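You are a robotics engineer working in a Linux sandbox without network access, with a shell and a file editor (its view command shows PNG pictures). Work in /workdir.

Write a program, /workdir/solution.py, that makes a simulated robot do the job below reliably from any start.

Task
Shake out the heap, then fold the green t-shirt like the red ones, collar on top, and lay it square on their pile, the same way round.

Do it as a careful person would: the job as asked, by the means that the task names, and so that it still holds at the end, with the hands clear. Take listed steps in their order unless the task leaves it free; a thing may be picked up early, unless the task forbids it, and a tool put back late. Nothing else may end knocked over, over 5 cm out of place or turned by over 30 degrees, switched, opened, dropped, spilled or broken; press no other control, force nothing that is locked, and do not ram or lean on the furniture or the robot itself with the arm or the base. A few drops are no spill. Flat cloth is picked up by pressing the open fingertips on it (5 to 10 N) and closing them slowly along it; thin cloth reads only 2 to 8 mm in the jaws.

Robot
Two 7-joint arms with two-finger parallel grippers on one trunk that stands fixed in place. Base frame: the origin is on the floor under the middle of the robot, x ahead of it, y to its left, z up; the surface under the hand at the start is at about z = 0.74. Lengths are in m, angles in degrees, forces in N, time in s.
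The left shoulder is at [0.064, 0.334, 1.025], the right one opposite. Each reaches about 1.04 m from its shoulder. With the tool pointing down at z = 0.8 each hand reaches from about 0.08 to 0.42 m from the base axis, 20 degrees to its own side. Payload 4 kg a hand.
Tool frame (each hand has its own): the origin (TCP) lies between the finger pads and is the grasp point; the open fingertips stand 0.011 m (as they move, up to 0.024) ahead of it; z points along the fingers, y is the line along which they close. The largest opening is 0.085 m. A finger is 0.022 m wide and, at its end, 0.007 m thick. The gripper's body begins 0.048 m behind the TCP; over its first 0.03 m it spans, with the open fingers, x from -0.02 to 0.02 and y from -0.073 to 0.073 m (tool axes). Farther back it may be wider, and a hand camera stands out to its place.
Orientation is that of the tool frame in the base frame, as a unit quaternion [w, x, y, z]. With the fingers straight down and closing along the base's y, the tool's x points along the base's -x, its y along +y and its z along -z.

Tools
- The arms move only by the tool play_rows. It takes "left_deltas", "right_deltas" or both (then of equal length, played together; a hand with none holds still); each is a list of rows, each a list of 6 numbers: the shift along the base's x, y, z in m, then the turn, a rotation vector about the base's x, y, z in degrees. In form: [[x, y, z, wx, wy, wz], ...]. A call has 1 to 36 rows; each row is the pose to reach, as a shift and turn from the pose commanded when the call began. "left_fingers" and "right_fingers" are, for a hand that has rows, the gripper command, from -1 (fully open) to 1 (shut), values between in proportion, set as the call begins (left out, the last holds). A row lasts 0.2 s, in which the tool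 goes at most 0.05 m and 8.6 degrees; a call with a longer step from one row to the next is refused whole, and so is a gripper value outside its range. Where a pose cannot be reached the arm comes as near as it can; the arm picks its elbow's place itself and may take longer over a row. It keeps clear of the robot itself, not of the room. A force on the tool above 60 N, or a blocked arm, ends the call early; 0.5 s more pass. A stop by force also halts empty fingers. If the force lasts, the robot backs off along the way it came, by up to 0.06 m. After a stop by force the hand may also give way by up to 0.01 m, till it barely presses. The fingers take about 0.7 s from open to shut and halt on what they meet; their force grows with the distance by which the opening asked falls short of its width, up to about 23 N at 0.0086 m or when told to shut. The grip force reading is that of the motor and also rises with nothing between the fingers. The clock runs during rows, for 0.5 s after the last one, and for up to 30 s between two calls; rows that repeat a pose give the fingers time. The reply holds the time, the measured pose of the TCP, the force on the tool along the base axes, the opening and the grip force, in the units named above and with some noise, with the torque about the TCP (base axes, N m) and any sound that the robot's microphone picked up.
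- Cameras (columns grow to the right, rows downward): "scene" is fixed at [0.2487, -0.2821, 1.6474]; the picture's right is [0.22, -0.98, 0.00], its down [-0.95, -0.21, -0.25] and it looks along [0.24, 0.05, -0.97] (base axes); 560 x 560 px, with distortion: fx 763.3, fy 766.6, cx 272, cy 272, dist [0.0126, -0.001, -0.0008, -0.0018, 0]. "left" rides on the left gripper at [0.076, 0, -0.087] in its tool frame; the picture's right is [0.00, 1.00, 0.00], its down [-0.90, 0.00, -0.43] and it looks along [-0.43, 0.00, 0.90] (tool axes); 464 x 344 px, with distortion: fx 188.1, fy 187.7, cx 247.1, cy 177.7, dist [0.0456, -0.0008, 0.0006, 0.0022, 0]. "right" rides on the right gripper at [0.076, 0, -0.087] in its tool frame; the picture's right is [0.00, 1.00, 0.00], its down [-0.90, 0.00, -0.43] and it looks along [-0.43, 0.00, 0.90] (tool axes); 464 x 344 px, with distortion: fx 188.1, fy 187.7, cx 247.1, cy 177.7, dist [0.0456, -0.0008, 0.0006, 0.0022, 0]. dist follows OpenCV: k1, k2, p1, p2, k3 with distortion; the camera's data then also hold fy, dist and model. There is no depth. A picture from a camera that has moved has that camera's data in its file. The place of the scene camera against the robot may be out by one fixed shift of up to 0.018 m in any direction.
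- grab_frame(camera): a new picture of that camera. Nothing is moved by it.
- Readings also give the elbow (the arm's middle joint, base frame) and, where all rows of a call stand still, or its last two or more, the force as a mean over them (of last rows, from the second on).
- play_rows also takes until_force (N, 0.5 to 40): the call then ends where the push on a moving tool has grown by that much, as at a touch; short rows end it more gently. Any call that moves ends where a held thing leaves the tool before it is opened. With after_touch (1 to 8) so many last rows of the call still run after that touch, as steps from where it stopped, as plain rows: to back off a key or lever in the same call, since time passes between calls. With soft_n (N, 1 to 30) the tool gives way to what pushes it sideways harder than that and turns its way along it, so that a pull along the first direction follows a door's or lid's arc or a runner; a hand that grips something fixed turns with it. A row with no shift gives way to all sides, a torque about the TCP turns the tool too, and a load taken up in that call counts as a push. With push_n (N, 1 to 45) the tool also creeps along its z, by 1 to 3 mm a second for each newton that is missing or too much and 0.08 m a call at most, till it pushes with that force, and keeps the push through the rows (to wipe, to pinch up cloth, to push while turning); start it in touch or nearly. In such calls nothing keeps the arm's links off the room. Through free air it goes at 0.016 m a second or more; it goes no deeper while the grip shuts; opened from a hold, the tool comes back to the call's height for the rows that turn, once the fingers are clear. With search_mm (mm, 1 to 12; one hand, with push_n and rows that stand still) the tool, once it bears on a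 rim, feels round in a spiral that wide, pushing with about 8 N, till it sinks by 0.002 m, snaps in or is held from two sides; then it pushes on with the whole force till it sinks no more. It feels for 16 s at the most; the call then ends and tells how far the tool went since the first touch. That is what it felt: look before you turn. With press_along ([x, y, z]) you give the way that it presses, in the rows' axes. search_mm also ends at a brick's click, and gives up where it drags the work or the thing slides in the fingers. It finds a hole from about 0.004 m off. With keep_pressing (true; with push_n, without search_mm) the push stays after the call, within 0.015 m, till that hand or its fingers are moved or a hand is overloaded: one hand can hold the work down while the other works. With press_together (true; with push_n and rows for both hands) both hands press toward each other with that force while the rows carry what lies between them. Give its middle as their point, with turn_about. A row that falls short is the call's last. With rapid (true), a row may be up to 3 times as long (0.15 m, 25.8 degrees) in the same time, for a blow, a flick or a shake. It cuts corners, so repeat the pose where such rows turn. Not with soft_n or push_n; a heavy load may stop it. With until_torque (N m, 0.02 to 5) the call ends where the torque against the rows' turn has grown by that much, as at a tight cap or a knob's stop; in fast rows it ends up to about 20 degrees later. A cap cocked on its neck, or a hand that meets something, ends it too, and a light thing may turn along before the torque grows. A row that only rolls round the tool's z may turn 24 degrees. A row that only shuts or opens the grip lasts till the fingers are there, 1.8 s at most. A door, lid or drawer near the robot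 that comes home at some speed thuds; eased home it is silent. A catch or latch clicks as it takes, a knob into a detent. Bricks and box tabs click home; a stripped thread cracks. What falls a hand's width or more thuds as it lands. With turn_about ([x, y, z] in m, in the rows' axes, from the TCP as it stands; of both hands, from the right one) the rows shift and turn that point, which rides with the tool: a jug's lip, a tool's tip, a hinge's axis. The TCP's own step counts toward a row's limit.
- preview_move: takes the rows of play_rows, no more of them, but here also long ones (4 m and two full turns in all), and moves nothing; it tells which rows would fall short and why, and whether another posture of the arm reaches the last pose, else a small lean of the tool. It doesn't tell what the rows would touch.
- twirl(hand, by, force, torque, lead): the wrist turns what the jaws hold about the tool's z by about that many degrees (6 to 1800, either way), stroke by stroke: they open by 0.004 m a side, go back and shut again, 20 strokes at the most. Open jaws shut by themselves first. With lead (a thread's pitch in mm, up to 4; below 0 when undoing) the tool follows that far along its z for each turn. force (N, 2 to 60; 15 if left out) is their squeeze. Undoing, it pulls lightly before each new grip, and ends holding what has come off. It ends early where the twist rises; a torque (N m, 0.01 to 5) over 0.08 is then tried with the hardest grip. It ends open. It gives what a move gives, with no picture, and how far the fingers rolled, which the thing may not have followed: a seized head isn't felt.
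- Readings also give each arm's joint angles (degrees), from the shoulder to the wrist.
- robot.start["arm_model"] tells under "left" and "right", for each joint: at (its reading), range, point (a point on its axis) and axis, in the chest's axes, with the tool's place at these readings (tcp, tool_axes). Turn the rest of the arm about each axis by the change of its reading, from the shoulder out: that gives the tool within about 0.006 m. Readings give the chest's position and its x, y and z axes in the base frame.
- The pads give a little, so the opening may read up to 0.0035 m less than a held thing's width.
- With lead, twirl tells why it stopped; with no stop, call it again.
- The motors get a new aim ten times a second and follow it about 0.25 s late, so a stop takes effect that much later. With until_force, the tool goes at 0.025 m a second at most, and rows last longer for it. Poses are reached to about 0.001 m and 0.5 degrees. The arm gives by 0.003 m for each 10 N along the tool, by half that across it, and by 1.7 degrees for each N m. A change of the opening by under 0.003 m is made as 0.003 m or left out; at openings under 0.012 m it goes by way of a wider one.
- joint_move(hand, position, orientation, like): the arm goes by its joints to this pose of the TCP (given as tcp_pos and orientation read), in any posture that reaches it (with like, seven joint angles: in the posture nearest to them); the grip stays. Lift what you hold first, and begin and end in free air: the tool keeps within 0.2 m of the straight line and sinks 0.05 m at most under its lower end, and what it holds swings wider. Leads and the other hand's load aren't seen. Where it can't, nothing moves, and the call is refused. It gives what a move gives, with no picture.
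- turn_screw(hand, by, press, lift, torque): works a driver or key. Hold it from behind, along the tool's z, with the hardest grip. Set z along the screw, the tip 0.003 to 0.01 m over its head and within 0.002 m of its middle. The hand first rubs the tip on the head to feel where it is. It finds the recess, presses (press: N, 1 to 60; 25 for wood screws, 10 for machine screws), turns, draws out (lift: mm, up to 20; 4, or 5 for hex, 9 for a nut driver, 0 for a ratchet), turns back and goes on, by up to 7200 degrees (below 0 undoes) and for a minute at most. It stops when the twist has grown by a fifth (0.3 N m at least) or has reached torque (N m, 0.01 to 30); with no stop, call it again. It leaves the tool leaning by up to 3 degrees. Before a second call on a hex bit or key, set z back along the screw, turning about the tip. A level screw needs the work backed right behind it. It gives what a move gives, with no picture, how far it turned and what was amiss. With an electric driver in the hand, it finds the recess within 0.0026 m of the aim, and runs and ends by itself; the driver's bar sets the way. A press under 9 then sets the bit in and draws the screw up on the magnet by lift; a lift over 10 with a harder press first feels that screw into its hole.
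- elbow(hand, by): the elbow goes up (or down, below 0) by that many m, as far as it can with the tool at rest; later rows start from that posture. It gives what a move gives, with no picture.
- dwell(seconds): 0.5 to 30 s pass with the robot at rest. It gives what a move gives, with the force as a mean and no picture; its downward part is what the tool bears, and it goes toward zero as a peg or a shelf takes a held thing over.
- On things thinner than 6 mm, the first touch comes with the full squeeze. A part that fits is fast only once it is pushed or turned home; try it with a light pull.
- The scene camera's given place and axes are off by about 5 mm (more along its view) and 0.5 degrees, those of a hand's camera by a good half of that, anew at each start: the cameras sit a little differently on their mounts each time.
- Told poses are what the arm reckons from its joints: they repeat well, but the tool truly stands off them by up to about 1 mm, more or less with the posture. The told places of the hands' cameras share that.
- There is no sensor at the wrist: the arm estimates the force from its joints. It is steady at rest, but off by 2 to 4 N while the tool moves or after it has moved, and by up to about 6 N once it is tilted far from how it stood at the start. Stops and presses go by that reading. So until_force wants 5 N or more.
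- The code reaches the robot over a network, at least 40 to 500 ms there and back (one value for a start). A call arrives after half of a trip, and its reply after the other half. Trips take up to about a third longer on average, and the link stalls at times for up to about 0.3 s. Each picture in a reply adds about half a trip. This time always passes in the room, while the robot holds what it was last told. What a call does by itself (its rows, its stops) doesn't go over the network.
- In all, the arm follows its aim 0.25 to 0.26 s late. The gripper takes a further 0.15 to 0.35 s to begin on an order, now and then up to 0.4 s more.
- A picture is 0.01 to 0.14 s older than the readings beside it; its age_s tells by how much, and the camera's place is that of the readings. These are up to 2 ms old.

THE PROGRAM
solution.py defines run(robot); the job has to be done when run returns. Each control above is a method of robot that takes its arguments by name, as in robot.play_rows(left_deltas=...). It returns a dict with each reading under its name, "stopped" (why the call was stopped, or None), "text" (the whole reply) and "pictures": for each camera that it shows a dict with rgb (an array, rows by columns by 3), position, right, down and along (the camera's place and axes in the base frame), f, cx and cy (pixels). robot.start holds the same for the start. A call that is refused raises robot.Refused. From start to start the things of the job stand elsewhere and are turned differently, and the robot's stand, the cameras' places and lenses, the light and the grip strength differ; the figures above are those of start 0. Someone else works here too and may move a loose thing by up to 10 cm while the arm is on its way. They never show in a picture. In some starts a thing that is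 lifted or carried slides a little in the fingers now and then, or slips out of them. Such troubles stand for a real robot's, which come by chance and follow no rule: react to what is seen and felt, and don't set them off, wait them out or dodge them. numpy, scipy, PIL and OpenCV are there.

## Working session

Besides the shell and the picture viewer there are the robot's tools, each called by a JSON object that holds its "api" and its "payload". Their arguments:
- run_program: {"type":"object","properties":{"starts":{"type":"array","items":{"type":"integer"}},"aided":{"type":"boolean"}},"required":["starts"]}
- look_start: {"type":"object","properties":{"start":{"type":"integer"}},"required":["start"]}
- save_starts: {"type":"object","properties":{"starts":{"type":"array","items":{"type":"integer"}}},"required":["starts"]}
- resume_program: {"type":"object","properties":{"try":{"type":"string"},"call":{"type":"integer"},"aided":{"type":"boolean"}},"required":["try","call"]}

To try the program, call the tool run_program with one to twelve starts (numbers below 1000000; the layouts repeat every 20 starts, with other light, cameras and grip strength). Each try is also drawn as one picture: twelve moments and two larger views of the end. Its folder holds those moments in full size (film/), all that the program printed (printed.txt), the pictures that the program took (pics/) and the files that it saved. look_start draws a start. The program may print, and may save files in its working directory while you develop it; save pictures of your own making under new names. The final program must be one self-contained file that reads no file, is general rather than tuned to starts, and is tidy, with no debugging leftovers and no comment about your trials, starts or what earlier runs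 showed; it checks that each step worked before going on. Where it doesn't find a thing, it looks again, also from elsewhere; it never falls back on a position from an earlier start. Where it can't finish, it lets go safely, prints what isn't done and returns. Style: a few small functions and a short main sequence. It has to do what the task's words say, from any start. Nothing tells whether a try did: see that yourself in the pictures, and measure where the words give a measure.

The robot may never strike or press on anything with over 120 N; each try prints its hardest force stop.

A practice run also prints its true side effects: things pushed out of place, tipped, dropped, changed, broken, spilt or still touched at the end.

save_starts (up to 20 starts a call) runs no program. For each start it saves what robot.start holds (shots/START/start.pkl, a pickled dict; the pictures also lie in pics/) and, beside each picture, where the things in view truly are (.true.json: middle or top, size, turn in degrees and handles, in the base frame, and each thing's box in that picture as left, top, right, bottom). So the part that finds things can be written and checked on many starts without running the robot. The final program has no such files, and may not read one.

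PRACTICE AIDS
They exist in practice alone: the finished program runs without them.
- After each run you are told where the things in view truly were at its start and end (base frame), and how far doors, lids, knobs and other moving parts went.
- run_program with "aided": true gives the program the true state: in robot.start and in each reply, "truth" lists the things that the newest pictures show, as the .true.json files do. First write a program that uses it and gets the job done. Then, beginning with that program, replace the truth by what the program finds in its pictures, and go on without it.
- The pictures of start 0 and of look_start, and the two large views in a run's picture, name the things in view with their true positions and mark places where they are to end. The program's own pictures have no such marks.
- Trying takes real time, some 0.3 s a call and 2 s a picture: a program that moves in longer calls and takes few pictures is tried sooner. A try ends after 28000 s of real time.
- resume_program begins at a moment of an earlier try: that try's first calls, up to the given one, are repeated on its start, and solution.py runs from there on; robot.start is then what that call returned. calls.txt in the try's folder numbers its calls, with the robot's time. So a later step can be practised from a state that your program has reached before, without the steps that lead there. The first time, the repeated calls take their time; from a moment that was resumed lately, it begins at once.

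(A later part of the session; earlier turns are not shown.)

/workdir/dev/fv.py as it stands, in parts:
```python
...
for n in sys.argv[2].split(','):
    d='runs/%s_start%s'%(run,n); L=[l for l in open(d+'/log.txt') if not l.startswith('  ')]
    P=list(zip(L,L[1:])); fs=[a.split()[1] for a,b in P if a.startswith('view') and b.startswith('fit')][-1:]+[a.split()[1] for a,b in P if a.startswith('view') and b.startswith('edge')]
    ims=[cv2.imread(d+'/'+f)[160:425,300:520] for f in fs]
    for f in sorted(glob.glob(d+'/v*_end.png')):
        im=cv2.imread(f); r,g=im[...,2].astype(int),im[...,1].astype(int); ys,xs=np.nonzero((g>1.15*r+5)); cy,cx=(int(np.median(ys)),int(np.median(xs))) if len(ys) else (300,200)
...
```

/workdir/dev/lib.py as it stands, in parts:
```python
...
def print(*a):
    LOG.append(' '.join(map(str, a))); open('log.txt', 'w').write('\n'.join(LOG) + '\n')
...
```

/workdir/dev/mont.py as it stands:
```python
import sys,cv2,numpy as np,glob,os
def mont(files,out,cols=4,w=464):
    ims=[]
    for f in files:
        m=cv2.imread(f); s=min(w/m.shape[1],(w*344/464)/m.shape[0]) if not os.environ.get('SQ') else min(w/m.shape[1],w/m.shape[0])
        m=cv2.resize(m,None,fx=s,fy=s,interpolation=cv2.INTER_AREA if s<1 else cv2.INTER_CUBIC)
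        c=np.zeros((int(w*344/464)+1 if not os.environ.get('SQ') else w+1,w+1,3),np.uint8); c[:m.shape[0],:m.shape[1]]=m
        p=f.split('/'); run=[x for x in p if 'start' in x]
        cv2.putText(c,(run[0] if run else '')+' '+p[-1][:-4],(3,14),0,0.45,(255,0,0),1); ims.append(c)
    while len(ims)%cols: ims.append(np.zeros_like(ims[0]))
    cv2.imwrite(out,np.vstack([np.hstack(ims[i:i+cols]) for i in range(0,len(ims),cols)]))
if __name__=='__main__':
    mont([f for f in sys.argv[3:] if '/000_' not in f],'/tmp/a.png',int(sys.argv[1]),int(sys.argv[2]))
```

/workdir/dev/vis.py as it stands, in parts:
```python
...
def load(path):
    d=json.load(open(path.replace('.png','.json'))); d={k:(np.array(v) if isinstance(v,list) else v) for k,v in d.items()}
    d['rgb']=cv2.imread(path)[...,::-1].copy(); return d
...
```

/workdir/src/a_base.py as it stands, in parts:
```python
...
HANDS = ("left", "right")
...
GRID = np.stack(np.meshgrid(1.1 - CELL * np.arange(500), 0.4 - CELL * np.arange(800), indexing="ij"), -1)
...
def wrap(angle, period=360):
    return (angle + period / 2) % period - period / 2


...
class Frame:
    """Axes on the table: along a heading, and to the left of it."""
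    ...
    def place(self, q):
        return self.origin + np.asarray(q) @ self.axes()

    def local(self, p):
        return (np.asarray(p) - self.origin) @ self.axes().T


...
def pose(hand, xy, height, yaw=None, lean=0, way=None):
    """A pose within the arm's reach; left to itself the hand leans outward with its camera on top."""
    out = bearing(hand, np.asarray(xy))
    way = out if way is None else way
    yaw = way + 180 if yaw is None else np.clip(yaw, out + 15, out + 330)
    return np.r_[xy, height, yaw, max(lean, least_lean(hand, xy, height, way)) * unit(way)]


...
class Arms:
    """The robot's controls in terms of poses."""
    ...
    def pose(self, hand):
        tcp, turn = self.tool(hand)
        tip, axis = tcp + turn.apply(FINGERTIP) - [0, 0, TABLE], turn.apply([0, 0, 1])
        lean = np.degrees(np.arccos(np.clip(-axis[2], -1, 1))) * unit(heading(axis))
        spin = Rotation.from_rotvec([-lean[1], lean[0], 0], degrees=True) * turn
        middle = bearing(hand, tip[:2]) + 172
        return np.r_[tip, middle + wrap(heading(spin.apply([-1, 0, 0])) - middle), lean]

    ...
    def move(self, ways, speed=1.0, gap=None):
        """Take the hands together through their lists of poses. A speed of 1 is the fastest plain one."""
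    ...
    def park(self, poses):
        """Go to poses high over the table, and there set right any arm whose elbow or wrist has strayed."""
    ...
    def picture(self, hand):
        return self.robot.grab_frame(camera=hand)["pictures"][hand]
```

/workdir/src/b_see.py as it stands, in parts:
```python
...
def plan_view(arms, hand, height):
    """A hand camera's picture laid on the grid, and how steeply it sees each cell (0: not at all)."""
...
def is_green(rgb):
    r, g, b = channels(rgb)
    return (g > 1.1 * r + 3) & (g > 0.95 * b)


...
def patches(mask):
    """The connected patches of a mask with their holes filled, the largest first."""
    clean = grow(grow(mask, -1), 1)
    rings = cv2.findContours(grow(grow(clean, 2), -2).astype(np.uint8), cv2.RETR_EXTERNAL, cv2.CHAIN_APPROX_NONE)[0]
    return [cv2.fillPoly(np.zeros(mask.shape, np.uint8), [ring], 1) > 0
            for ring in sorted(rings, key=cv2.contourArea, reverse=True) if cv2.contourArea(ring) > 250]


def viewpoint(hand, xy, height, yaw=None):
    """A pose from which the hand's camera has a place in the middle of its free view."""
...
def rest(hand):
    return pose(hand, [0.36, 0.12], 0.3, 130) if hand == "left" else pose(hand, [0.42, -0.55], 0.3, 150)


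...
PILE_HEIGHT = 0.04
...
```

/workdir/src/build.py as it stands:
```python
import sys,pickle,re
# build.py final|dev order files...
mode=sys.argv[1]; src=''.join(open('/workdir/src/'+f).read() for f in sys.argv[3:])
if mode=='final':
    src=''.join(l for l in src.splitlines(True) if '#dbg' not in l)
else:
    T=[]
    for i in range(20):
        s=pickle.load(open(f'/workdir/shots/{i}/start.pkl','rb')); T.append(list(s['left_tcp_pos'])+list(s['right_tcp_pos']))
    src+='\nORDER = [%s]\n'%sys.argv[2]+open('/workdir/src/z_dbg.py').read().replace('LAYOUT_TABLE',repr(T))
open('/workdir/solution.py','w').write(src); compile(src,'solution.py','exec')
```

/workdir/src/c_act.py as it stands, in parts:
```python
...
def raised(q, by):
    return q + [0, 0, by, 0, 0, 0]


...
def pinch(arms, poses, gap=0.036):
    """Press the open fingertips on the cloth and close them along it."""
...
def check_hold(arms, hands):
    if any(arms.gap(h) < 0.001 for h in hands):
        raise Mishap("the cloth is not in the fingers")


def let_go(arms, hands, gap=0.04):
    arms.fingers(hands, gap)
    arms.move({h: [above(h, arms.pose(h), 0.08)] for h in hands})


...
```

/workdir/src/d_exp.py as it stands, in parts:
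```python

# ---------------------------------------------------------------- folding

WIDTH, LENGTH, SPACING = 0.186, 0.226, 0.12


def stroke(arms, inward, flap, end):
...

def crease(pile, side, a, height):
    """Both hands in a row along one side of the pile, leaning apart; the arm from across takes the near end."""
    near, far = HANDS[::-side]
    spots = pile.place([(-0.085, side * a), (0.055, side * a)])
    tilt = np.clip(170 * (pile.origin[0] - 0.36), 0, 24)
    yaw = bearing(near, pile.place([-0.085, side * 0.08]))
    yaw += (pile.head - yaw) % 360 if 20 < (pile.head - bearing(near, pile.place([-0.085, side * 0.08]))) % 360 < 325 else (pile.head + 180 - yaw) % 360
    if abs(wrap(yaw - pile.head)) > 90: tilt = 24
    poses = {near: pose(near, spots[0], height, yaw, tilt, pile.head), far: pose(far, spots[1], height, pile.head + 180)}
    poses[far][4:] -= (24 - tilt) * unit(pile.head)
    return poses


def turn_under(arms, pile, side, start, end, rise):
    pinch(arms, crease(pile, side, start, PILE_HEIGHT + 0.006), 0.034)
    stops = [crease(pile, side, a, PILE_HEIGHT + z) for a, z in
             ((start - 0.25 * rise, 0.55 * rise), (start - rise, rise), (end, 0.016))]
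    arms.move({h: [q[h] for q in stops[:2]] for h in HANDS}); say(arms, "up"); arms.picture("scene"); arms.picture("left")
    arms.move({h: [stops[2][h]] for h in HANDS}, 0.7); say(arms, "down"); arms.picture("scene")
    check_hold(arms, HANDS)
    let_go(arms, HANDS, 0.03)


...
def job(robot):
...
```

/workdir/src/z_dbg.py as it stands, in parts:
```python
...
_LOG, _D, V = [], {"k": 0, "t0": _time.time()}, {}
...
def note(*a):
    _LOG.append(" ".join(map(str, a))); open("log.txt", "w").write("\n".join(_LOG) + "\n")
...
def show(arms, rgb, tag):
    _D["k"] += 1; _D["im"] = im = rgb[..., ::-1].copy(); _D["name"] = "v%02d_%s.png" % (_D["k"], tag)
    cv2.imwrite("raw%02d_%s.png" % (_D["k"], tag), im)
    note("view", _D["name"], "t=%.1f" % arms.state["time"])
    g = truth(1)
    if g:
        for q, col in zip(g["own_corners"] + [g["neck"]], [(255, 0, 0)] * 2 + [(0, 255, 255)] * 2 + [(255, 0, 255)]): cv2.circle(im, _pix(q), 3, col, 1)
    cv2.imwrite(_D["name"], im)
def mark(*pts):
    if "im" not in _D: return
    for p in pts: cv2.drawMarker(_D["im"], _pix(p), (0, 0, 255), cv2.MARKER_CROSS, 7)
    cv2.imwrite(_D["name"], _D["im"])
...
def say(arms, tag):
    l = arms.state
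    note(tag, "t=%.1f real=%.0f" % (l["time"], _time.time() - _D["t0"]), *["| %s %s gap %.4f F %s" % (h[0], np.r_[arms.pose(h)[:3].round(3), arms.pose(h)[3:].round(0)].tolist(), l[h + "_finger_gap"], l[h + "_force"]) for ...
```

View /tmp/a.png

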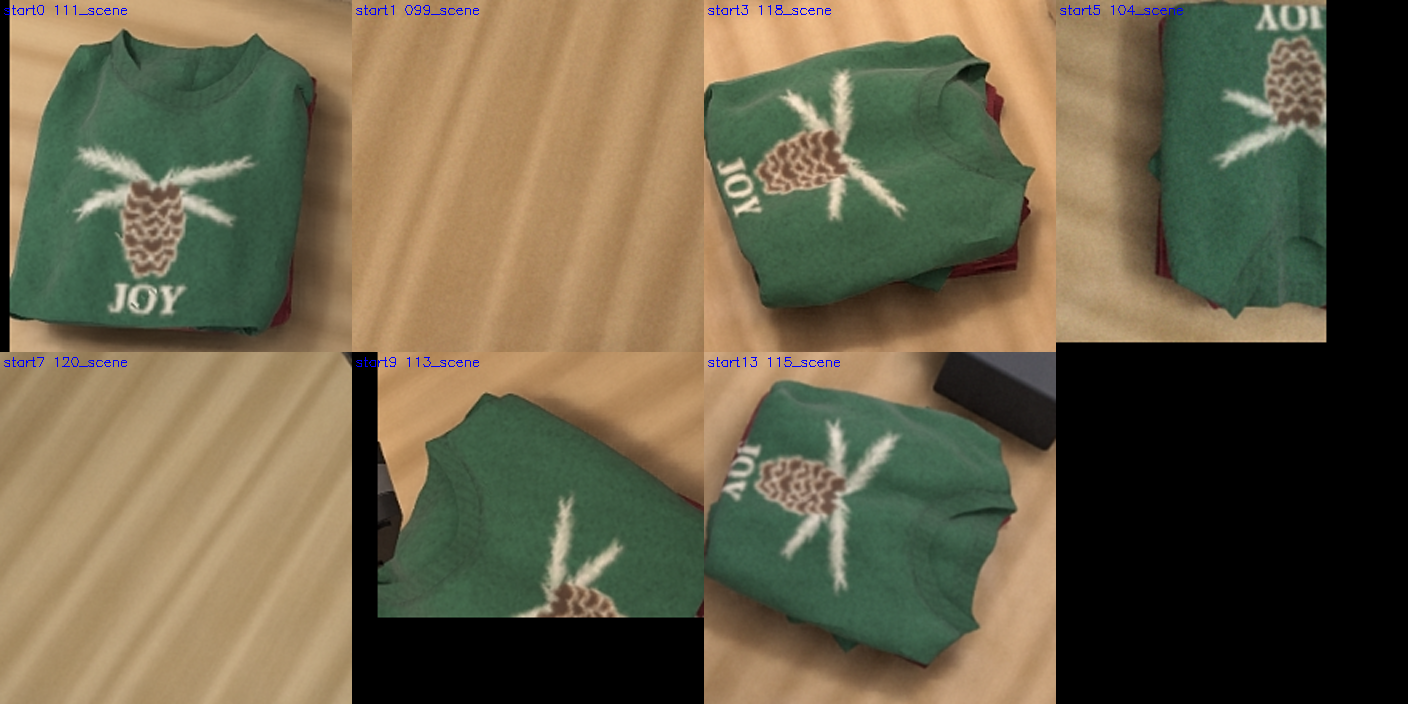

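```bash
cd /workdir; cat > dev/ev.py <<'EOF'
import sys,re,ast,json,numpy as np,glob
# ev.py run starts : true corners of the green shirt in the frame of the pile as it stood at the start
np.set_printoptions(precision=0,suppress=True,linewidth=200)
for n in sys.argv[2].split(','):
    d='runs/%s_start%s'%(sys.argv[1],n); T=json.load(open('shots/%d/pics/000_scene.true.json'%(int(n)%20)))['things']+json.load(open('shots/%d/pics/000_left.true.json'%(int(n)%20)))['things']+json.load(open('shots/%d/pics/000_right.true.json'%(int(n)%20)))['things']
    R=[t for t in T if 'red' in t['name'] and t['centre'][2]>0.76]
    L=open(d+'/log.txt').read().splitlines()
    print('==',n,[l for l in L if l.startswith('pile [')][-1],R and (R[0]['centre'],R[0]['yaw']+90))
    if not R: continue
    c=np.array(R[0]['centre']); h=np.radians(R[0]['yaw']+90); A=np.array([[np.cos(h),np.sin(h),0],[-np.sin(h),np.cos(h),0],[0,0,1]])
    loc=lambda p:(1000*(np.array(p)-[c[0],c[1],0.782])@A.T).round().astype(int).tolist()
    k=[i for i,l in enumerate(L) if l.startswith('hung')][-1]
    for l in L[k-1:]:
        if l.startswith('shut'): print('   gaps',re.findall(r'gap (\S+)',l))
        if l.startswith('   truth'):
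            own,neck,op,top,cor=ast.literal_eval('['+re.sub(r'(\]|\d) (?=[\[\d])',r'\1,',l[9:])+']')
            print('  hem',loc(own[:2]),'slv',loc(own[2:]),'neck',loc(neck),'top %d'%(1000*(top-.782)),'cor',loc(cor))
EOF
python dev/ev.py 018 0,1,3,5,7,9,13
```

```text
== 0 pile [ 0.493 -0.011] 5.856013774871826 [0.208 0.176] ([0.497, -0.013, 0.771], 7.0)
   gaps ['0.0036', '0.0036']
  hem [[86, 148, 67], [96, -106, 66]] slv [[109, -138, 112], [126, 220, 152]] neck [133, 13, 50] top 274 cor [[115, 224, 152], [94, -134, 136], [153, -172, 113], [160, 185, 147]]
  hem [[67, 126, -38], [77, -96, -18]] slv [[25, -124, -41], [-32, 210, -41]] neck [111, 16, 1] top 17 cor [[-103, 165, -28], [-102, -128, -34], [50, -167, -26], [54, 164, -27]]
   gaps ['0.0026', '0.0043']
  hem [[78, 106, -31], [17, -47, 1]] slv [[-2, -68, 1], [-10, 201, -41]] neck [104, -19, 1] top 39 cor [[-84, 151, -38], [-114, -92, 13], [97, -99, 9], [79, 115, -25]]
   gaps ['0.0036', '0.0040']
  hem [[22, 44, 1], [23, -52, 1]] slv [[4, -74, 0], [-2, 44, 0]] neck [103, 4, 1] top 42 cor [[-118, 98, 8], [-109, -87, 18], [91, -89, 8], [90, 83, 19]]
== 1 pile [0.426 0.017] 19.536653518676758 [0.208 0.174] ([0.429, 0.011, 0.771], 20.0)
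   gaps ['0.0035', '0.0041']
  hem [[115, 164, 61], [90, -63, 65]] slv [[113, -135, 143], [132, 201, 132]] neck [137, 9, 65] top 274 cor [[122, 207, 139], [94, -159, 173], [164, -167, 124], [186, 187, 123]]
  hem [[63, 154, -35], [83, -67, 2]] slv [[-9, -125, -34], [30, 192, -30]] neck [103, 13, 6] top 22 cor [[-103, 166, -34], [-61, -173, -38], [49, -150, -29], [58, 167, -14]]
   gaps ['0.0073', '0.0084']
  hem [[89, 122, -40], [80, -89, 2]] slv [[13, -13, 4], [21, 189, -36]] neck [101, -26, 6] top 30 cor [[-98, 136, -23], [-104, -92, 12], [109, -110, 5], [89, 122, -40]]
   gaps ['0.0057', '0.0041']
  hem [[28, 82, 1], [79, -88, 2]] slv [[14, -14, 5], [14, 48, 5]] neck [97, -1, 6] top 41 cor [[-106, 84, 9], [-106, -77, 19], [102, -104, 6], [87, 101, 8]]
== 3 pile [0.457 0.075] -6.170173645019531 [0.208 0.175] ([0.46, 0.074, 0.771], -7.0)
   gaps ['0.0040', '0.0032']
  hem [[82, 149, 66], [87, -111, 75]] slv [[118, -131, 127], [120, 184, 113]] neck [126, 25, 52] top 274 cor [[102, -145, 154], [166, -152, 119], [176, 196, 118], [112, 189, 126]]
  hem [[47, 123, -40], [70, -94, -34]] slv [[20, -133, -35], [-5, 165, -41]] neck [109, 28, 2] top 20 cor [[-98, -135, -24], [63, -150, -7], [41, 197, -34], [-111, 155, -39]]
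   gaps ['0.0045', '0.0040']
  hem [[49, 124, -40], [23, -105, -9]] slv [[7, -86, 6], [-14, 138, -41]] neck [105, -4, 1] top 37 cor [[-120, 124, -23], [-96, -102, 7], [91, -95, 23], [26, 173, -29]]
   gaps ['0.0045', '0.0067']
  hem [[33, 85, 4], [24, -106, -8]] slv [[7, -85, 6], [-32, 53, 2]] neck [99, 18, 3] top 40 cor [[-106, -93, 12], [90, -85, 16], [80, 92, 12], [-120, 78, 7]]
== 5 pile [0.484 0.103] 14.931418418884277 [0.21  0.177] ([0.485, 0.101, 0.771], 15.0)
   gaps ['0.0032', '0.0043']
  hem [[100, 166, 65], [106, -121, 61]] slv [[110, -161, 127], [124, 192, 127]] neck [142, 11, 57] top 276 cor [[114, 199, 134], [101, -170, 149], [167, -173, 120], [182, 188, 126]]
  hem [[54, 155, -40], [93, -109, -40]] slv [[3, -147, -41], [31, 188, -32]] neck [109, 14, 4] top 17 cor [[-103, 165, -30], [-99, -137, -27], [52, -166, -30], [63, 164, -25]]
   gaps ['0.0036', '0.0052']
  hem [[73, 134, -40], [45, -88, 1]] slv [[22, -95, 0], [14, 188, -36]] neck [106, -20, 6] top 31 cor [[-106, 132, -20], [-101, -96, 20], [101, -102, 11], [73, 134, -40]]
   gaps ['0.0041', '0.0060']
  hem [[14, 106, -26], [48, -87, 1]] slv [[24, -95, 0], [-16, 106, -11]] neck [103, -1, 2] top 36 cor [[-110, 82, 23], [-102, -88, 17], [95, -89, 22], [87, 89, 21]]
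== 7 pile [0.413 0.058] -6.170173645019531 [0.207 0.173] ([0.408, 0.059, 0.771], -6.0)
   gaps ['0.0037', '0.0037']
  hem [[123, 153, 68], [95, -134, 60]] slv [[110, -188, 134], [139, 178, 125]] neck [139, 0, 57] top 274 cor [[106, -194, 157], [168, -180, 136], [187, 186, 129], [128, 180, 132]]
  hem [[94, 136, -29], [63, -90, -41]] slv [[-14, -169, -41], [36, 172, 47]] neck [112, 0, 6] top 68 cor [[-97, -149, -32], [69, -153, -23], [97, 138, -40], [-83, 157, -22]]
   gaps ['0.0031', '0.0053']
  hem [[85, 132, -31], [6, -98, 1]] slv [[11, -72, 8], [36, 171, 48]] neck [110, -13, 14] top 65 cor [[-98, -84, 17], [107, -85, 15], [85, 132, -31], [-96, 139, -8]]
   gaps ['0.0031', '0.0037']
  hem [[19, 61, 1], [24, -104, 4]] slv [[20, -75, 14], [-4, 64, 1]] neck [102, 15, 2] top 39 cor [[-90, -87, 21], [109, -69, 13], [90, 94, 18], [-107, 94, 2]]
== 9 pile [ 0.375 -0.014] 24.567171096801758 [0.206 0.173] ([0.377, -0.014, 0.771], 25.0)
   gaps ['0.0036', '0.0056']
  hem [[94, 166, 62], [87, -108, 59]] slv [[123, -140, 112], [151, 161, 134]] neck [129, 24, 59] top 274 cor [[90, 167, 82], [110, -150, 129], [174, -144, 109], [194, 148, 138]]
  hem [[48, 146, -40], [99, -100, -31]] slv [[11, -124, -41], [-24, 171, -41]] neck [105, 23, 7] top 23 cor [[-102, 155, -34], [-97, -134, -30], [101, -112, -16], [38, 190, -35]]
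   gaps ['0.0032', '0.0044']
  hem [[87, 127, -30], [104, -46, 1]] slv [[26, -55, 1], [-17, 171, -39]] neck [109, -15, 6] top 30 cor [[-67, 166, -32], [-108, -97, 11], [98, -105, 12], [87, 127, -30]]
   gaps ['0.0032', '0.0044']
  hem [[34, 67, 4], [109, -40, 1]] slv [[34, -58, 1], [-1, 67, 1]] neck [106, 15, 5] top 38 cor [[-105, 87, 21], [-98, -90, 18], [112, -86, 11], [90, 95, 8]]
== 13 pile [0.41  0.104] 11.633633613586426 [0.211 0.177] ([0.406, 0.107, 0.771], 11.0)
   gaps ['0.0043', '0.0037']
  hem [[110, 153, 48], [92, -134, 59]] slv [[106, -160, 144], [132, 217, 173]] neck [142, -2, 66] top 274 cor [[121, 220, 175], [99, -167, 165], [160, -184, 140], [163, 190, 150]]
  hem [[97, 116, -22], [63, -98, -40]] slv [[-13, -147, -41], [-8, 209, -27]] neck [99, 0, 5] top 16 cor [[-100, 153, -31], [-70, -187, -34], [44, -168, -36], [99, 124, -27]]
   gaps ['0.0031', '0.0028']
  hem [[96, 113, -29], [23, -109, -12]] slv [[-14, -100, -5], [0, 187, -26]] neck [100, -33, 8] top 37 cor [[-72, 148, -36], [-94, -106, 16], [94, -110, 7], [97, 112, -17]]
   gaps ['0.0040', '0.0047']
  hem [[21, 101, 6], [25, -110, -8]] slv [[-14, -100, -3], [-9, 63, 5]] neck [101, -9, 9] top 42 cor [[-99, 74, 16], [-104, -93, 14], [85, -101, 3], [82, 90, 12]]
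```

```bash
cd /workdir; python dev/mont.py 3 460 $(for n in 0 3 13 5; do ls runs/018_start$n/pics/*_left.png | tail -6 | sed -n '1p;3p;5p'; done)
```

```text
(no output)
```

View /tmp/a.png

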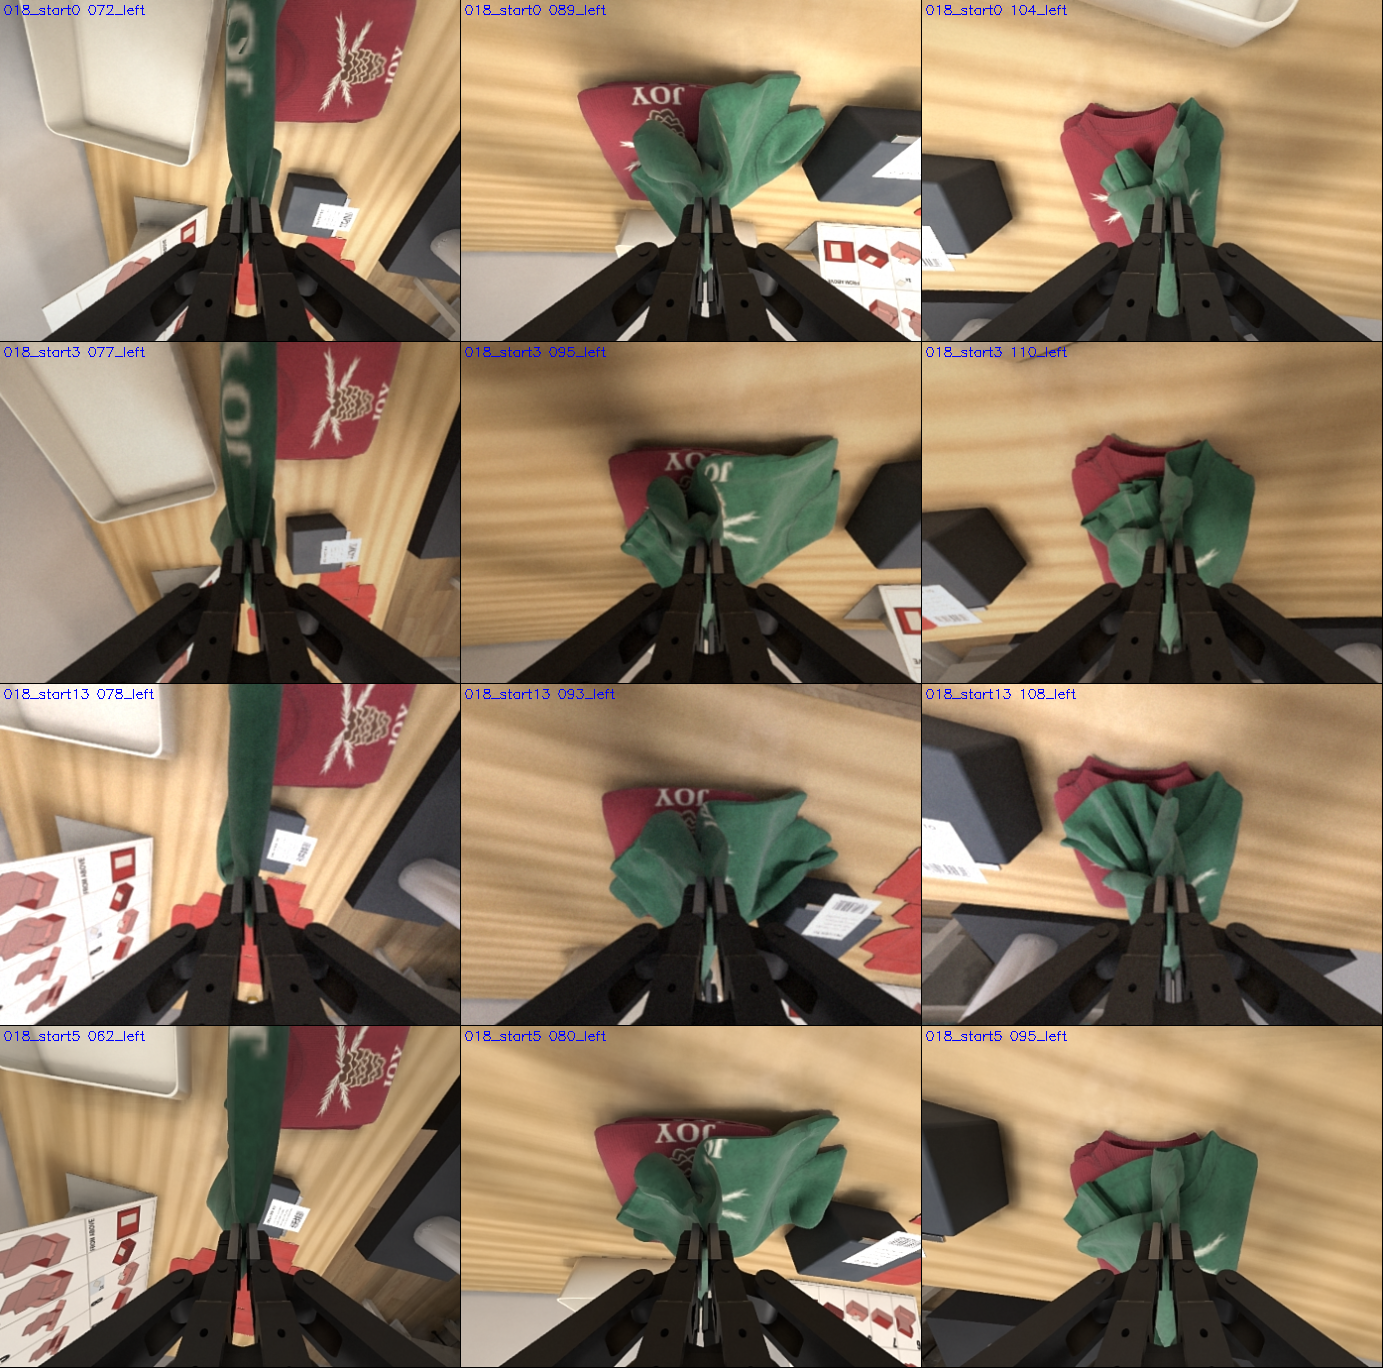

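```bash
cd /workdir; for n in 3 13 5; do echo == $n; grep -n "^hung\|^end\|^view v0._end" runs/018_start$n/log.txt | cut -c1-60| head -3; awk '{printf "%s:%s:%s ", $1,$2,substr($4,1,4)}' runs/018_start$n/calls.txt | cut -c 800-1500; echo; done; cat dev/t2.py; cat src/p_ph2.py
```

```text
== 3
39:hung t=133.4 real=1013 | l [0.597, 0.173, 0.3, 84.0, -1.0
43:view v09_end.png t=147.2
45:end t=147.2 real=1075 | l [0.429, 0.09, 0.421, 170.0, 3.0
143.0:play 63:145.0:join 64:147.2:join 65:147.3:grab 66:147.5:grab 67:150.8:play 68:152.8:play 69:154.6:play 70:160.2:play 71:162.4:play 72:162.5:grab 73:162.7:grab 74:164.3:play 75:164.4:grab 76:165.7:play 77:167.4:play 78:171.1:play 79:171.2:grab 80:171.4:grab 81:175.4:play 82:176.7:play 83:178.4:play 84:184.1:play 85:186.2:play 86:186.3:grab 87:186.5:grab 88:188.7:play 89:188.8:grab 90:190.8:play 91:192.6:play 92:195.7:play 93:197.4:join 94:197.5:grab 95:197.6:grab 

== 13
40:hung t=129.1 real=939 | l [0.508, 0.27, 0.299, 104.0, -0.
42:view v09_end.png t=139.4
44:end t=139.4 real=1014 | l [0.393, 0.113, 0.42, 170.0, 1.0
5:play 63:139.4:play 64:139.5:grab 65:139.6:grab 66:143.1:play 67:144.3:play 68:146.6:play 69:149.0:play 70:151.3:play 71:151.3:grab 72:151.5:grab 73:153.9:play 74:154.0:grab 75:155.4:play 76:157.2:play 77:159.9:play 78:160.0:grab 79:160.2:grab 80:164.3:play 81:166.2:play 82:168.0:play 83:173.6:play 84:175.1:play 85:175.2:grab 86:175.3:grab 87:177.0:play 88:177.0:grab 89:178.4:play 90:180.2:play 91:184.4:play 92:184.5:grab 93:184.6:grab 

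== 5
32:hung t=103.9 real=758 | l [0.574, 0.272, 0.303, 107.0, -0
35:view v07_end.png t=116.2
37:end t=116.2 real=827 | l [0.455, 0.117, 0.42, 170.0, 3.0,
35.9:play 63:136.9:play 64:140.1:play 65:140.2:grab 66:140.4:grab 67:144.6:play 68:146.5:play 69:148.3:play 70:153.9:play 71:155.3:play 72:155.4:grab 73:155.7:grab 74:157.1:play 75:157.2:grab 76:158.6:play 77:159.8:play 78:163.7:play 79:166.1:join 80:166.1:grab 81:166.3:grab 

import sys; sys.path.insert(0,'/workdir/dev')
from fake2 import *
G=(50,110,70); n=int(sys.argv[1]); up=len(sys.argv)>2
S={'k':'heap','f':0}
def rect(F,a,b,w): return F.place([(a,w),(b,w),(b,-w),(a,-w)])
def script(g,f,st):
    F=g['Frame']; B=g['BOARD']; B=F(B.place([.418,0]),B.head+180); P=g['PATTERN']; out=[(rect(F([.46,-.0],10),-.11,.1,.09),(170,50,70))]; k=S['k']
    if st[0]=='draw_out': return out+[(g['LANE'].place([(.15,0),(.3,.06),(.61,0),(.3,-.06)]),G)]
    if k=='heap': out+=[(rect(F([.5,-.4],0),-.1,.1,.1),G)]
    if k=='T': out+=[(np.array([(.67,-.26),(.63,-.73),(.45,-.6),(.35,-.36)] if not up else [(.67,-.26),(.63,-.73),(.35,-.62),(.45,-.4)]),G)]
    if k=='hem': T=F([.75,-.5],175); out+=[(T.place(P[P[:,0]>.1]),G)]
    if k=='flat':
        Q=P.copy(); n=S['f']*(2 if g['V'].get('mode',0)<2 else 1); Q[:,1]=Q[:,1].clip(-.19,.19)
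        for i,(side,top) in enumerate(((1,1),(1,0),(-1,1),(-1,0))):
            if n>i: w=(side*Q[:,1]>.093)&((Q[:,0]<.25) if top else True); Q[w,1]=side*.093
        out+=[(B.place(Q),G),(rect(B,.12,.2,.03),(230,230,220))]
    if k=='bundle': out+=[(rect(F([.47,-.42],10),-.11,.11,.093),G)]
    return out
g,f=start(script,n)
def hook(name,new):
    o=g[name]
    def w(*a,**k):
        r=o(*a,**k); S['k']=new() if callable(new) else new; return r
    g[name]=w
def fold(): S['f']+=1; return 'flat'
hook('shake_wide',lambda:'T' if S['k']=='heap' else 'hem'); hook('spread','flat'); hook('stroke',fold); hook('carry_pair','bundle')
om=f.play_rows
def pr(**k):
    r=om(**k)
    if f.q['right'][1]<3 or min(f.q['left'][5],f.q['right'][5])<8 or min(f.q['left'][3],f.q['right'][3])<40: print('odd',f.q['left'].round(0),f.q['right'].round(0),np.round(r['left_tcp_pos'],2),np.round(r['right_tcp_pos'],2))
    return r
f.play_rows=pr
g['run'](f); print('dry ok',f.s['time'])

def check_hold(arms, hands): pass
def pinch(arms, poses, gap=0.036):
    arms.move({h: [above(h, q, 0.09)] for h, q in poses.items()}, 2.2, gap)
    arms.move({h: [q] for h, q in poses.items()}, 0.8); say(arms, "pressed")
PILES=[(0.497,-0.013,7),(0.429,0.011,20),(0.489,0.053,0),(0.46,0.074,-7),(0.58,-0.047,28),(0.485,0.101,15),(0.493,0.029,25),(0.408,0.059,-6),(0.435,0.06,-10),(0.377,-0.014,25),(0.465,-0.105,-9),(0.419,-0.084,21),(0.522,0.028,1),(0.406,0.107,11),(0.388,-0.062,-8),(0.43,-0.078,30)]
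def run(robot):
    global PILE_HEIGHT
    arms = Arms(robot); setup(robot); V.update(joints=1); PILE_HEIGHT = 0.075
    arms.picture = lambda h: None
    for x, y, h in PILES[LAYOUT_K::4]:
        pile = Frame([x, y], h)
        for side in (-1, 1):
            note("=====", x, y, h, side)
            try:
                arms.park({"left": viewpoint("left", pile.origin, 0.42, 170), "right": rest("right")})
                turn_under(arms, pile, side, 0.074, 0.095, 0.11)
            except Mishap as e: note("MISHAP", e); say(arms, "mishap")
```

```bash
cd /workdir/src; cat >> z_dbg.py <<'EOF'
def report(arms, pile):
    T = _D.get("truth") or []
    loc = lambda p: np.c_[1000 * pile.local(np.array(p).reshape(-1, 3)[:, :2]), 1000 * (np.array(p).reshape(-1, 3)[:, 2] - 0.782)].round().astype(int).tolist()
    for t in T:
        if t["name"].startswith("green"):
            note("  G hem", loc(t["own_corners"][:2]), "slv", loc(t["own_corners"][2:]), "neck", loc(t["neck"])[0], "top", round(1000 * (t["top_z"] - 0.782)), "open", t["lies_open"], "cor", loc(t["corners"]))
    note("  R", *[(loc(t["centre"])[0], round(wrap(t["yaw"] + 90 - pile.head))) for t in T if "red" in t["name"]])
EOF
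python - <<'EOF'
s=open('d_exp.py').read()
i=s.index('def turn_under'); 
head=s[:i].replace('''def run(robot):
    try: job(robot)
    except Mishap as e: note("MISHAP end", e)
''','')
open('old_d_exp_018.py','w').write(s)
crease=s[s.index('def crease'):i]
open('e_res.py','w').write('''

# ---------------------------------------------------------------- folding

'''+crease+'''
def turn_under(arms, pile, side, start, end, rise, inward, gap=0.034):
    pinch(arms, crease(pile, side, start, PILE_HEIGHT + 0.006), gap)
    stops = [crease(pile, side, a, PILE_HEIGHT + z) for a, z in
             ((start - 0.25 * inward, 0.55 * rise), (start - inward, rise), (end, 0.016))]
    arms.move({h: [q[h] for q in stops[:2]] for h in HANDS}); say(arms, "up"); arms.picture("scene"); arms.picture("left"); report(arms, pile)
    arms.move({h: [stops[2][h]] for h in HANDS}, 0.7); say(arms, "down")
    check_hold(arms, HANDS)
    let_go(arms, HANDS, 0.03)


def result(arms, pile):
    arms.park({"left": viewpoint("left", pile.origin, 0.42, 170), "right": rest("right")})
    rgb = plan_view(arms, "left", 0.048)[0]
    show(arms, rgb, "end"); report(arms, pile); mark(*pile.place(np.array([(1, 1), (1, -1), (-1, 1), (-1, -1)]) * [0.1145, 0.0945])); arms.picture("scene"); say(arms, "end")
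    for m in patches(is_green(rgb))[:1]:
        q = pile.local(GRID[m]); note("result", (1000 * np.r_[q.min(0) + [0.1145, 0.0945], q.max(0) - [0.1145, 0.0945]]).round())


def side_view(arms, pile):
    arms.move({"left": [rest("left")], "right": [pose("right", pile.place([0, -0.22]), 0.13, pile.head + 270, 45, pile.head + 90)]}, 2.2)
    arms.picture("right")


def run(robot):
    arms = Arms(robot)
    pile = Frame([0.460, 0.074], -7)
    turn_under(arms, pile, -1, 0.066, 0.10, 0.145, 0.15); result(arms, pile)
    turn_under(arms, pile, 1, 0.066, 0.077, 0.145, 0.15); result(arms, pile)
    side_view(arms, pile)
''')
EOF
python build.py dev 0 a_base.py b_see.py c_act.py e_res.py
```

```text
(no output)
```

{"api": "resume_program", "payload": {"try": "018_start3", "call": 66, "aided": true}}

```text
start 3: the program crashed; ended at 164 s after 7 calls; force stops 0; side effects: shirt is still touched; picture: runs/019_start3/film.png
truly, at the start (base frame, m): green t-shirt middle [0.491, -0.303, 0.77], its own corners (two of the hem, then the upper outer ends) [[0.562, -0.295, 0.742], [0.507, -0.301, 0.741], [0.455, -0.201, 0.741], [0.551, -0.378, 0.741]], the middle of its top edge [0.405, -0.276, 0.744], 20% lying open; folded red t-shirt middle [0.46, 0.074, 0.771], turned -97.0 degrees; folded red t-shirt middle [0.47, 0.071, 0.75], turned -99.0 degrees
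truly, at the end (base frame, m): green t-shirt middle [0.456, 0.17, 0.82], its own corners (two of the hem, then the upper outer ends) [[0.521, 0.191, 0.742], [0.471, 0.088, 0.786], [0.483, 0.103, 0.8], [0.473, 0.234, 0.741]], the middle of its top edge [0.576, 0.14, 0.841], 21% lying open; folded red t-shirt middle [0.46, 0.074, 0.771], turned -97.0 degrees; folded red t-shirt middle [0.47, 0.071, 0.75], turned -99.0 degrees; address label middle [0.408, 0.36, 0.815], turned -90.0 degrees; label feeder middle [0.451, 0.36, 0.777], turned -90.0 degrees; shirt basket middle [0.792, 0.06, 0.782], turned -81.0 degrees; red mailer right inner wall middle [0.361, 0.498, 0.741], turned to 0.0 degrees (shut 90.0, open 0.0); red mailer right wall top middle [0.361, 0.53, 0.741], turned to 0.0 degrees (shut 90.0, open 0.0); red mailer right outer wall middle [0.361, 0.562, 0.741], turned to -0.0 degrees (shut 90.0, open 0.0)
truly, parts that move: red mailer right inner wall turns from 90 (shut) to 0 (open) degrees: 0 at the start, 0 to 0 on the way, 0 at the end; red mailer right wall top turns from 90 (shut) to 0 (open) degrees: 0 at the start, 0 to 0 on the way, 0 at the end; red mailer right outer wall turns from 90 (shut) to 0 (open) degrees: -0 at the start, -0 to -0 on the way, -0 at the end
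Traceback (most recent call last):
  File "solution.py", line 613, in run
    turn_under(arms, pile, -1, 0.066, 0.10, 0.145, 0.15); result(arms, pile)
    ~~~~~~~~~~^^^^^^^^^^^^^^^^^^^^^^^^^^^^^^^^^^^^^^^^^^
  File "solution.py", line 591, in turn_under
    arms.move({h: [q[h] for q in stops[:2]] for h in HANDS}); say(arms, "up"); arms.picture("scene"); arms.picture("left"); report(arms, pile)
                                                                                                                            ~~~~~~^^^^^^^^^^^^
  File "solution.py", line 664, in report
    note("  R", *[(loc(t["centre"])[0], round(wrap(t["yaw"] + 90 - pile.head))) for t in T if "red" in t["name"]])
                                                   ~^^^^^^^
KeyError: 'yaw'
```

```bash
cd /workdir/src; sed -i 's/if "red" in t\["name"\]/if "red t-shirt" in t["name"]/' z_dbg.py; python build.py dev 0 a_base.py b_see.py c_act.py e_res.py
```

```text
(no output)
```

{"api": "resume_program", "payload": {"try": "018_start3", "call": 66, "aided": true}}

```text
start 3: the program ran to its end; ended at 202 s after 29 calls; force stops 0; side effects: none; picture: runs/020_start3/film.png
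truly, at the start (base frame, m): green t-shirt middle [0.491, -0.303, 0.77], its own corners (two of the hem, then the upper outer ends) [[0.562, -0.295, 0.742], [0.507, -0.301, 0.741], [0.455, -0.201, 0.741], [0.551, -0.378, 0.741]], the middle of its top edge [0.405, -0.276, 0.744], 20% lying open; folded red t-shirt middle [0.46, 0.074, 0.771], turned -97.0 degrees; folded red t-shirt middle [0.47, 0.071, 0.75], turned -99.0 degrees
truly, at the end (base frame, m): green t-shirt middle [0.436, 0.072, 0.798], its own corners (two of the hem, then the upper outer ends) [[0.442, 0.161, 0.783], [0.471, 0.093, 0.788], [0.476, 0.081, 0.79], [0.444, 0.121, 0.798]], the middle of its top edge [0.559, 0.074, 0.783], 28% lying open; folded red t-shirt middle [0.46, 0.074, 0.771], turned -97.0 degrees; folded red t-shirt middle [0.47, 0.071, 0.75], turned -99.0 degrees; address label middle [0.408, 0.36, 0.815], turned -90.0 degrees; label feeder middle [0.451, 0.36, 0.777], turned -90.0 degrees; shirt basket middle [0.792, 0.06, 0.782], turned -81.0 degrees
truly, parts that move: red mailer right inner wall turns from 90 (shut) to 0 (open) degrees: 0 at the start, 0 to 0 on the way, 0 at the end; red mailer right wall top turns from 90 (shut) to 0 (open) degrees: 0 at the start, 0 to 0 on the way, 0 at the end; red mailer right outer wall turns from 90 (shut) to 0 (open) degrees: -0 at the start, -0 to -0 on the way, -0 at the end; red mailer right back ear turns from 90 (shut) to 0 (open) degrees: 0 at the start, 0 to 0 on the way, 0 at the end; red mailer right front ear turns from 90 (shut) to 0 (open) degrees: -0 at the start, -0 to -0 on the way, -0 at the end
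```

```bash
cd /workdir; cat > dev/rv.py <<'EOF'
import cv2,glob,numpy as np,sys,os
# rv.py dir... : one row per resumed run, crops round the green shirt
rows=[]; S=int(os.environ.get('S',230))
def crop(f,R):
    im=cv2.imread(f); r,g=im[...,2].astype(int),im[...,1].astype(int); ys,xs=np.nonzero((g>1.15*r+5)); cy,cx=(int(np.median(ys)),int(np.median(xs))) if len(ys) else (200,200)
    im=cv2.copyMakeBorder(im,R,R,R,R,0); m=cv2.resize(im[cy:cy+2*R,cx:cx+2*R],(S,S),interpolation=cv2.INTER_CUBIC if 2*R<S else cv2.INTER_AREA)
    p=f.split('/'); cv2.putText(m,p[1][:3]+' '+p[-1][:-4],(3,14),0,0.45,(255,0,0),1); return m
for d in sys.argv[1:]:
    d=glob.glob('runs/'+d+'*')[0]; P=lambda k:[f for f in sorted(glob.glob(d+'/pics/*_%s.png'%k)) if '/000_' not in f]
    L=P('left')[-4:]; E=sorted(glob.glob(d+'/v*_end.png'))[-2:]
    ims=[crop(L[0],120),crop(E[0],90)]+([crop(L[2],120),crop(E[1],90)] if len(L)>2 else [])+[crop(P('scene')[-1],115)]+[crop(f,130) for f in P('right')[-1:]]
    rows.append(ims)
k=max(map(len,rows)); a=[r+[np.zeros_like(r[0])]*(k-len(r)) for r in rows]
c=int(os.environ.get('COLS',k)); a=sum(a,[]); cv2.imwrite('/tmp/a.png',np.vstack([np.hstack(a[i:i+c]) for i in range(0,len(a),c)]))
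EOF
grep -v "^   truth\|^pressed\|^view\|^down\|^end" runs/020_start3/log.txt | cut -c1-230; S=400 COLS=3 python dev/rv.py 020
```

```text
shut t=161.5 real=88 | l [0.368, 0.018, 0.048, -7.0, 17.0, -2.0] gap 0.0064 F [-1.3, 1.8, 7.1] | r [0.507, 0.003, 0.046, 173.0, -7.0, 1.0] gap 0.0045 F [1.1, -1.3, 6.9]
up t=163.2 real=102 | l [0.385, 0.168, 0.182, -7.0, 17.0, -2.0] gap 0.0035 F [-1.1, 1.8, -1.1] | r [0.524, 0.15, 0.18, 173.0, -3.0, 5.0] gap 0.0035 F [1.4, -1.7, -1.0]
  G hem [[46, 124, -40], [22, 47, 8]] slv [[18, 45, 15], [-6, 161, -41]] neck [106, 88, 61] top 155 open 0.2 cor [[-116, 153, -38], [-100, 36, 91], [111, 82, 23], [28, 205, -36]]
  R ([0, 0, -11], 0) ([10, -2, -32], -2)
  G hem [[49, 125, -33], [15, 15, 8]] slv [[15, 8, 8], [-16, 129, -41]] neck [102, -11, 1] top 31 open 0.38 cor [[-112, -102, 10], [90, -106, 11], [24, 167, -31], [-122, 123, -14]]
  R ([0, 0, -11], 0) ([10, -2, -32], -2)
result [ -7. -17.  -4.  60.]
shut t=183.9 real=231 | l [0.524, 0.132, 0.046, 173.0, -7.0, 1.0] gap 0.0040 F [-1.8, 1.6, 6.9] | r [0.384, 0.152, 0.048, 353.0, 17.0, -1.0] gap 0.0056 F [0.2, 0.4, 7.1]
up t=185.7 real=248 | l [0.503, -0.015, 0.181, 173.0, -7.0, 1.0] gap 0.0035 F [-0.3, 0.5, 0.5] | r [0.365, -0.002, 0.18, 353.0, 17.0, -3.0] gap 0.0024 F [0.0, 0.0, -1.3]
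  G hem [[-23, 69, 12], [8, 11, 13]] slv [[15, 8, 8], [-20, 20, 40]] neck [103, -95, 76] top 151 open 0.2 cor [[-107, -115, -2], [118, -117, 26], [38, 41, 18], [-31, 63, 12]]
  R ([0, 0, -11], 0) ([10, -2, -32], -2)
  reset right [-32.5  15.5  -1.7  84.7   0.7  79.8   0.6] [-53.7, 18.2, -31.4, 83.9, 9.7, 80.5, -8.2]
  G hem [[-28, 84, 1], [9, 20, 6]] slv [[15, 9, 8], [-22, 45, 16]] neck [98, 12, 1] top 51 open 0.28 cor [[-110, -97, 13], [85, -94, 11], [85, 87, 13], [-112, 71, 9]]
  R ([0, 0, -11], 0) ([10, -2, -32], -2)
result [-8. -4. -9. -6.]
```

View /tmp/a.png

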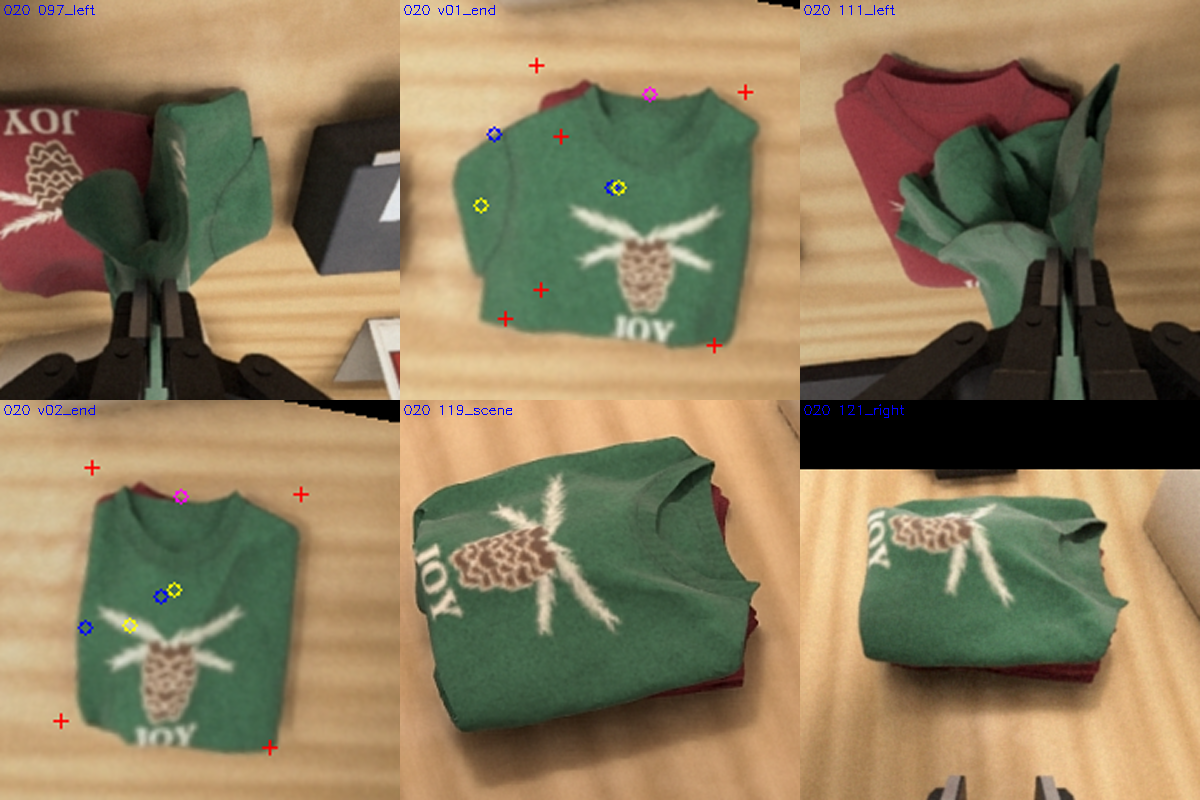

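```bash
cd /workdir; for k in shut hung up down laid; do echo -n "$k: "; grep -h "^$k" runs/01[678]_start*/log.txt | grep -o "gap 0.00[0-9]*" | awk '{printf "%d\n", $2*1000+0.5}' | sort -n | uniq -c | awk '{printf "%smm:%s ", $2,$1}'; echo; done; for n in 0 1 3 5 7 9 13; do echo -n "$n: "; grep "^shut\|^up\|^down" runs/018_start$n/log.txt | tail -6 | grep -o "gap 0.00[0-9]*" | awk '{printf "%.1f ", $2*1000}'; echo; done;  for n in 4 2 8 12; do echo -n "$n: "; grep "^shut\|^hung" runs/018_start$n/log.txt | tail -2 | grep -o "gap 0.00[0-9]*" | awk '{printf "%.1f ", $2*1000}'; echo; done
```

```text
shut: 0mm:4 2mm:13 3mm:73 4mm:123 5mm:38 6mm:18 7mm:9 8mm:2 9mm:1 
hung: 2mm:4 3mm:12 4mm:17 5mm:4 6mm:1 
up: 1mm:1 2mm:8 3mm:31 4mm:40 5mm:6 6mm:1 8mm:1 
down: 1mm:1 2mm:8 3mm:32 4mm:39 5mm:6 6mm:1 8mm:1 
laid: 2mm:7 3mm:23 4mm:26 5mm:4 
0: 2.6 4.3 2.6 4.0 2.6 4.0 3.6 4.0 3.6 3.6 3.6 3.6 
1: 7.3 8.4 3.5 8.1 3.5 8.1 5.7 4.1 4.9 2.4 4.9 2.4 
3: 4.5 4.0 2.4 3.5 2.4 3.5 4.5 6.7 4.0 3.5 4.0 3.5 
5: 3.6 5.2 3.6 3.2 3.6 3.2 4.1 6.0 3.6 3.2 3.6 3.2 
7: 3.1 5.3 3.1 2.8 3.1 2.8 3.1 3.7 3.1 3.7 3.1 3.7 
9: 3.2 4.4 2.7 4.0 2.7 4.0 3.2 4.4 3.2 3.6 3.2 3.6 
13: 3.1 2.8 3.1 2.8 3.1 2.8 4.0 4.7 3.7 2.5 3.7 2.5 
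4: 6.4 6.1 6.1 3.2 
2: 3.9 5.1 3.9 4.3 
8: 3.2 4.5 3.2 4.5 
12: 4.0 2.9 4.0 2.5 
```

```bash
cd /workdir/src; python - <<'EOF'
s=open('e_res.py').read()
s=s[:s.index('def run(robot)')]+'''
def pat(arms, pile):
    for s, a in ((-0.07, 0.04), (0.0, 0.04), (0.06, 0.04), (0.06, -0.04), (0.0, -0.04), (-0.07, -0.04)):
        q = pose("right", pile.place([s, a]), PILE_HEIGHT + 0.014, pile.head + 180)
        arms.move({"right": [raised(q, 0.05)]}, 1, 0.06); arms.move({"right": [q]}); say(arms, "pat"); arms.move({"right": [raised(q, 0.05)]})


def run(robot):
    arms = Arms(robot)
    pile = Frame([0.460, 0.074], -7)
    turn_under(arms, pile, -1, 0.06, 0.10, 0.135, 0.15, 0.052); result(arms, pile)
    turn_under(arms, pile, 1, 0.06, 0.075, 0.135, 0.15, 0.052); result(arms, pile)
    arms.park({"left": rest("left")}); pat(arms, pile); result(arms, pile)
    side_view(arms, pile)
'''
open('e_res.py','w').write(s)
EOF
python build.py dev 0 a_base.py b_see.py c_act.py e_res.py
```

```text
(no output)
```

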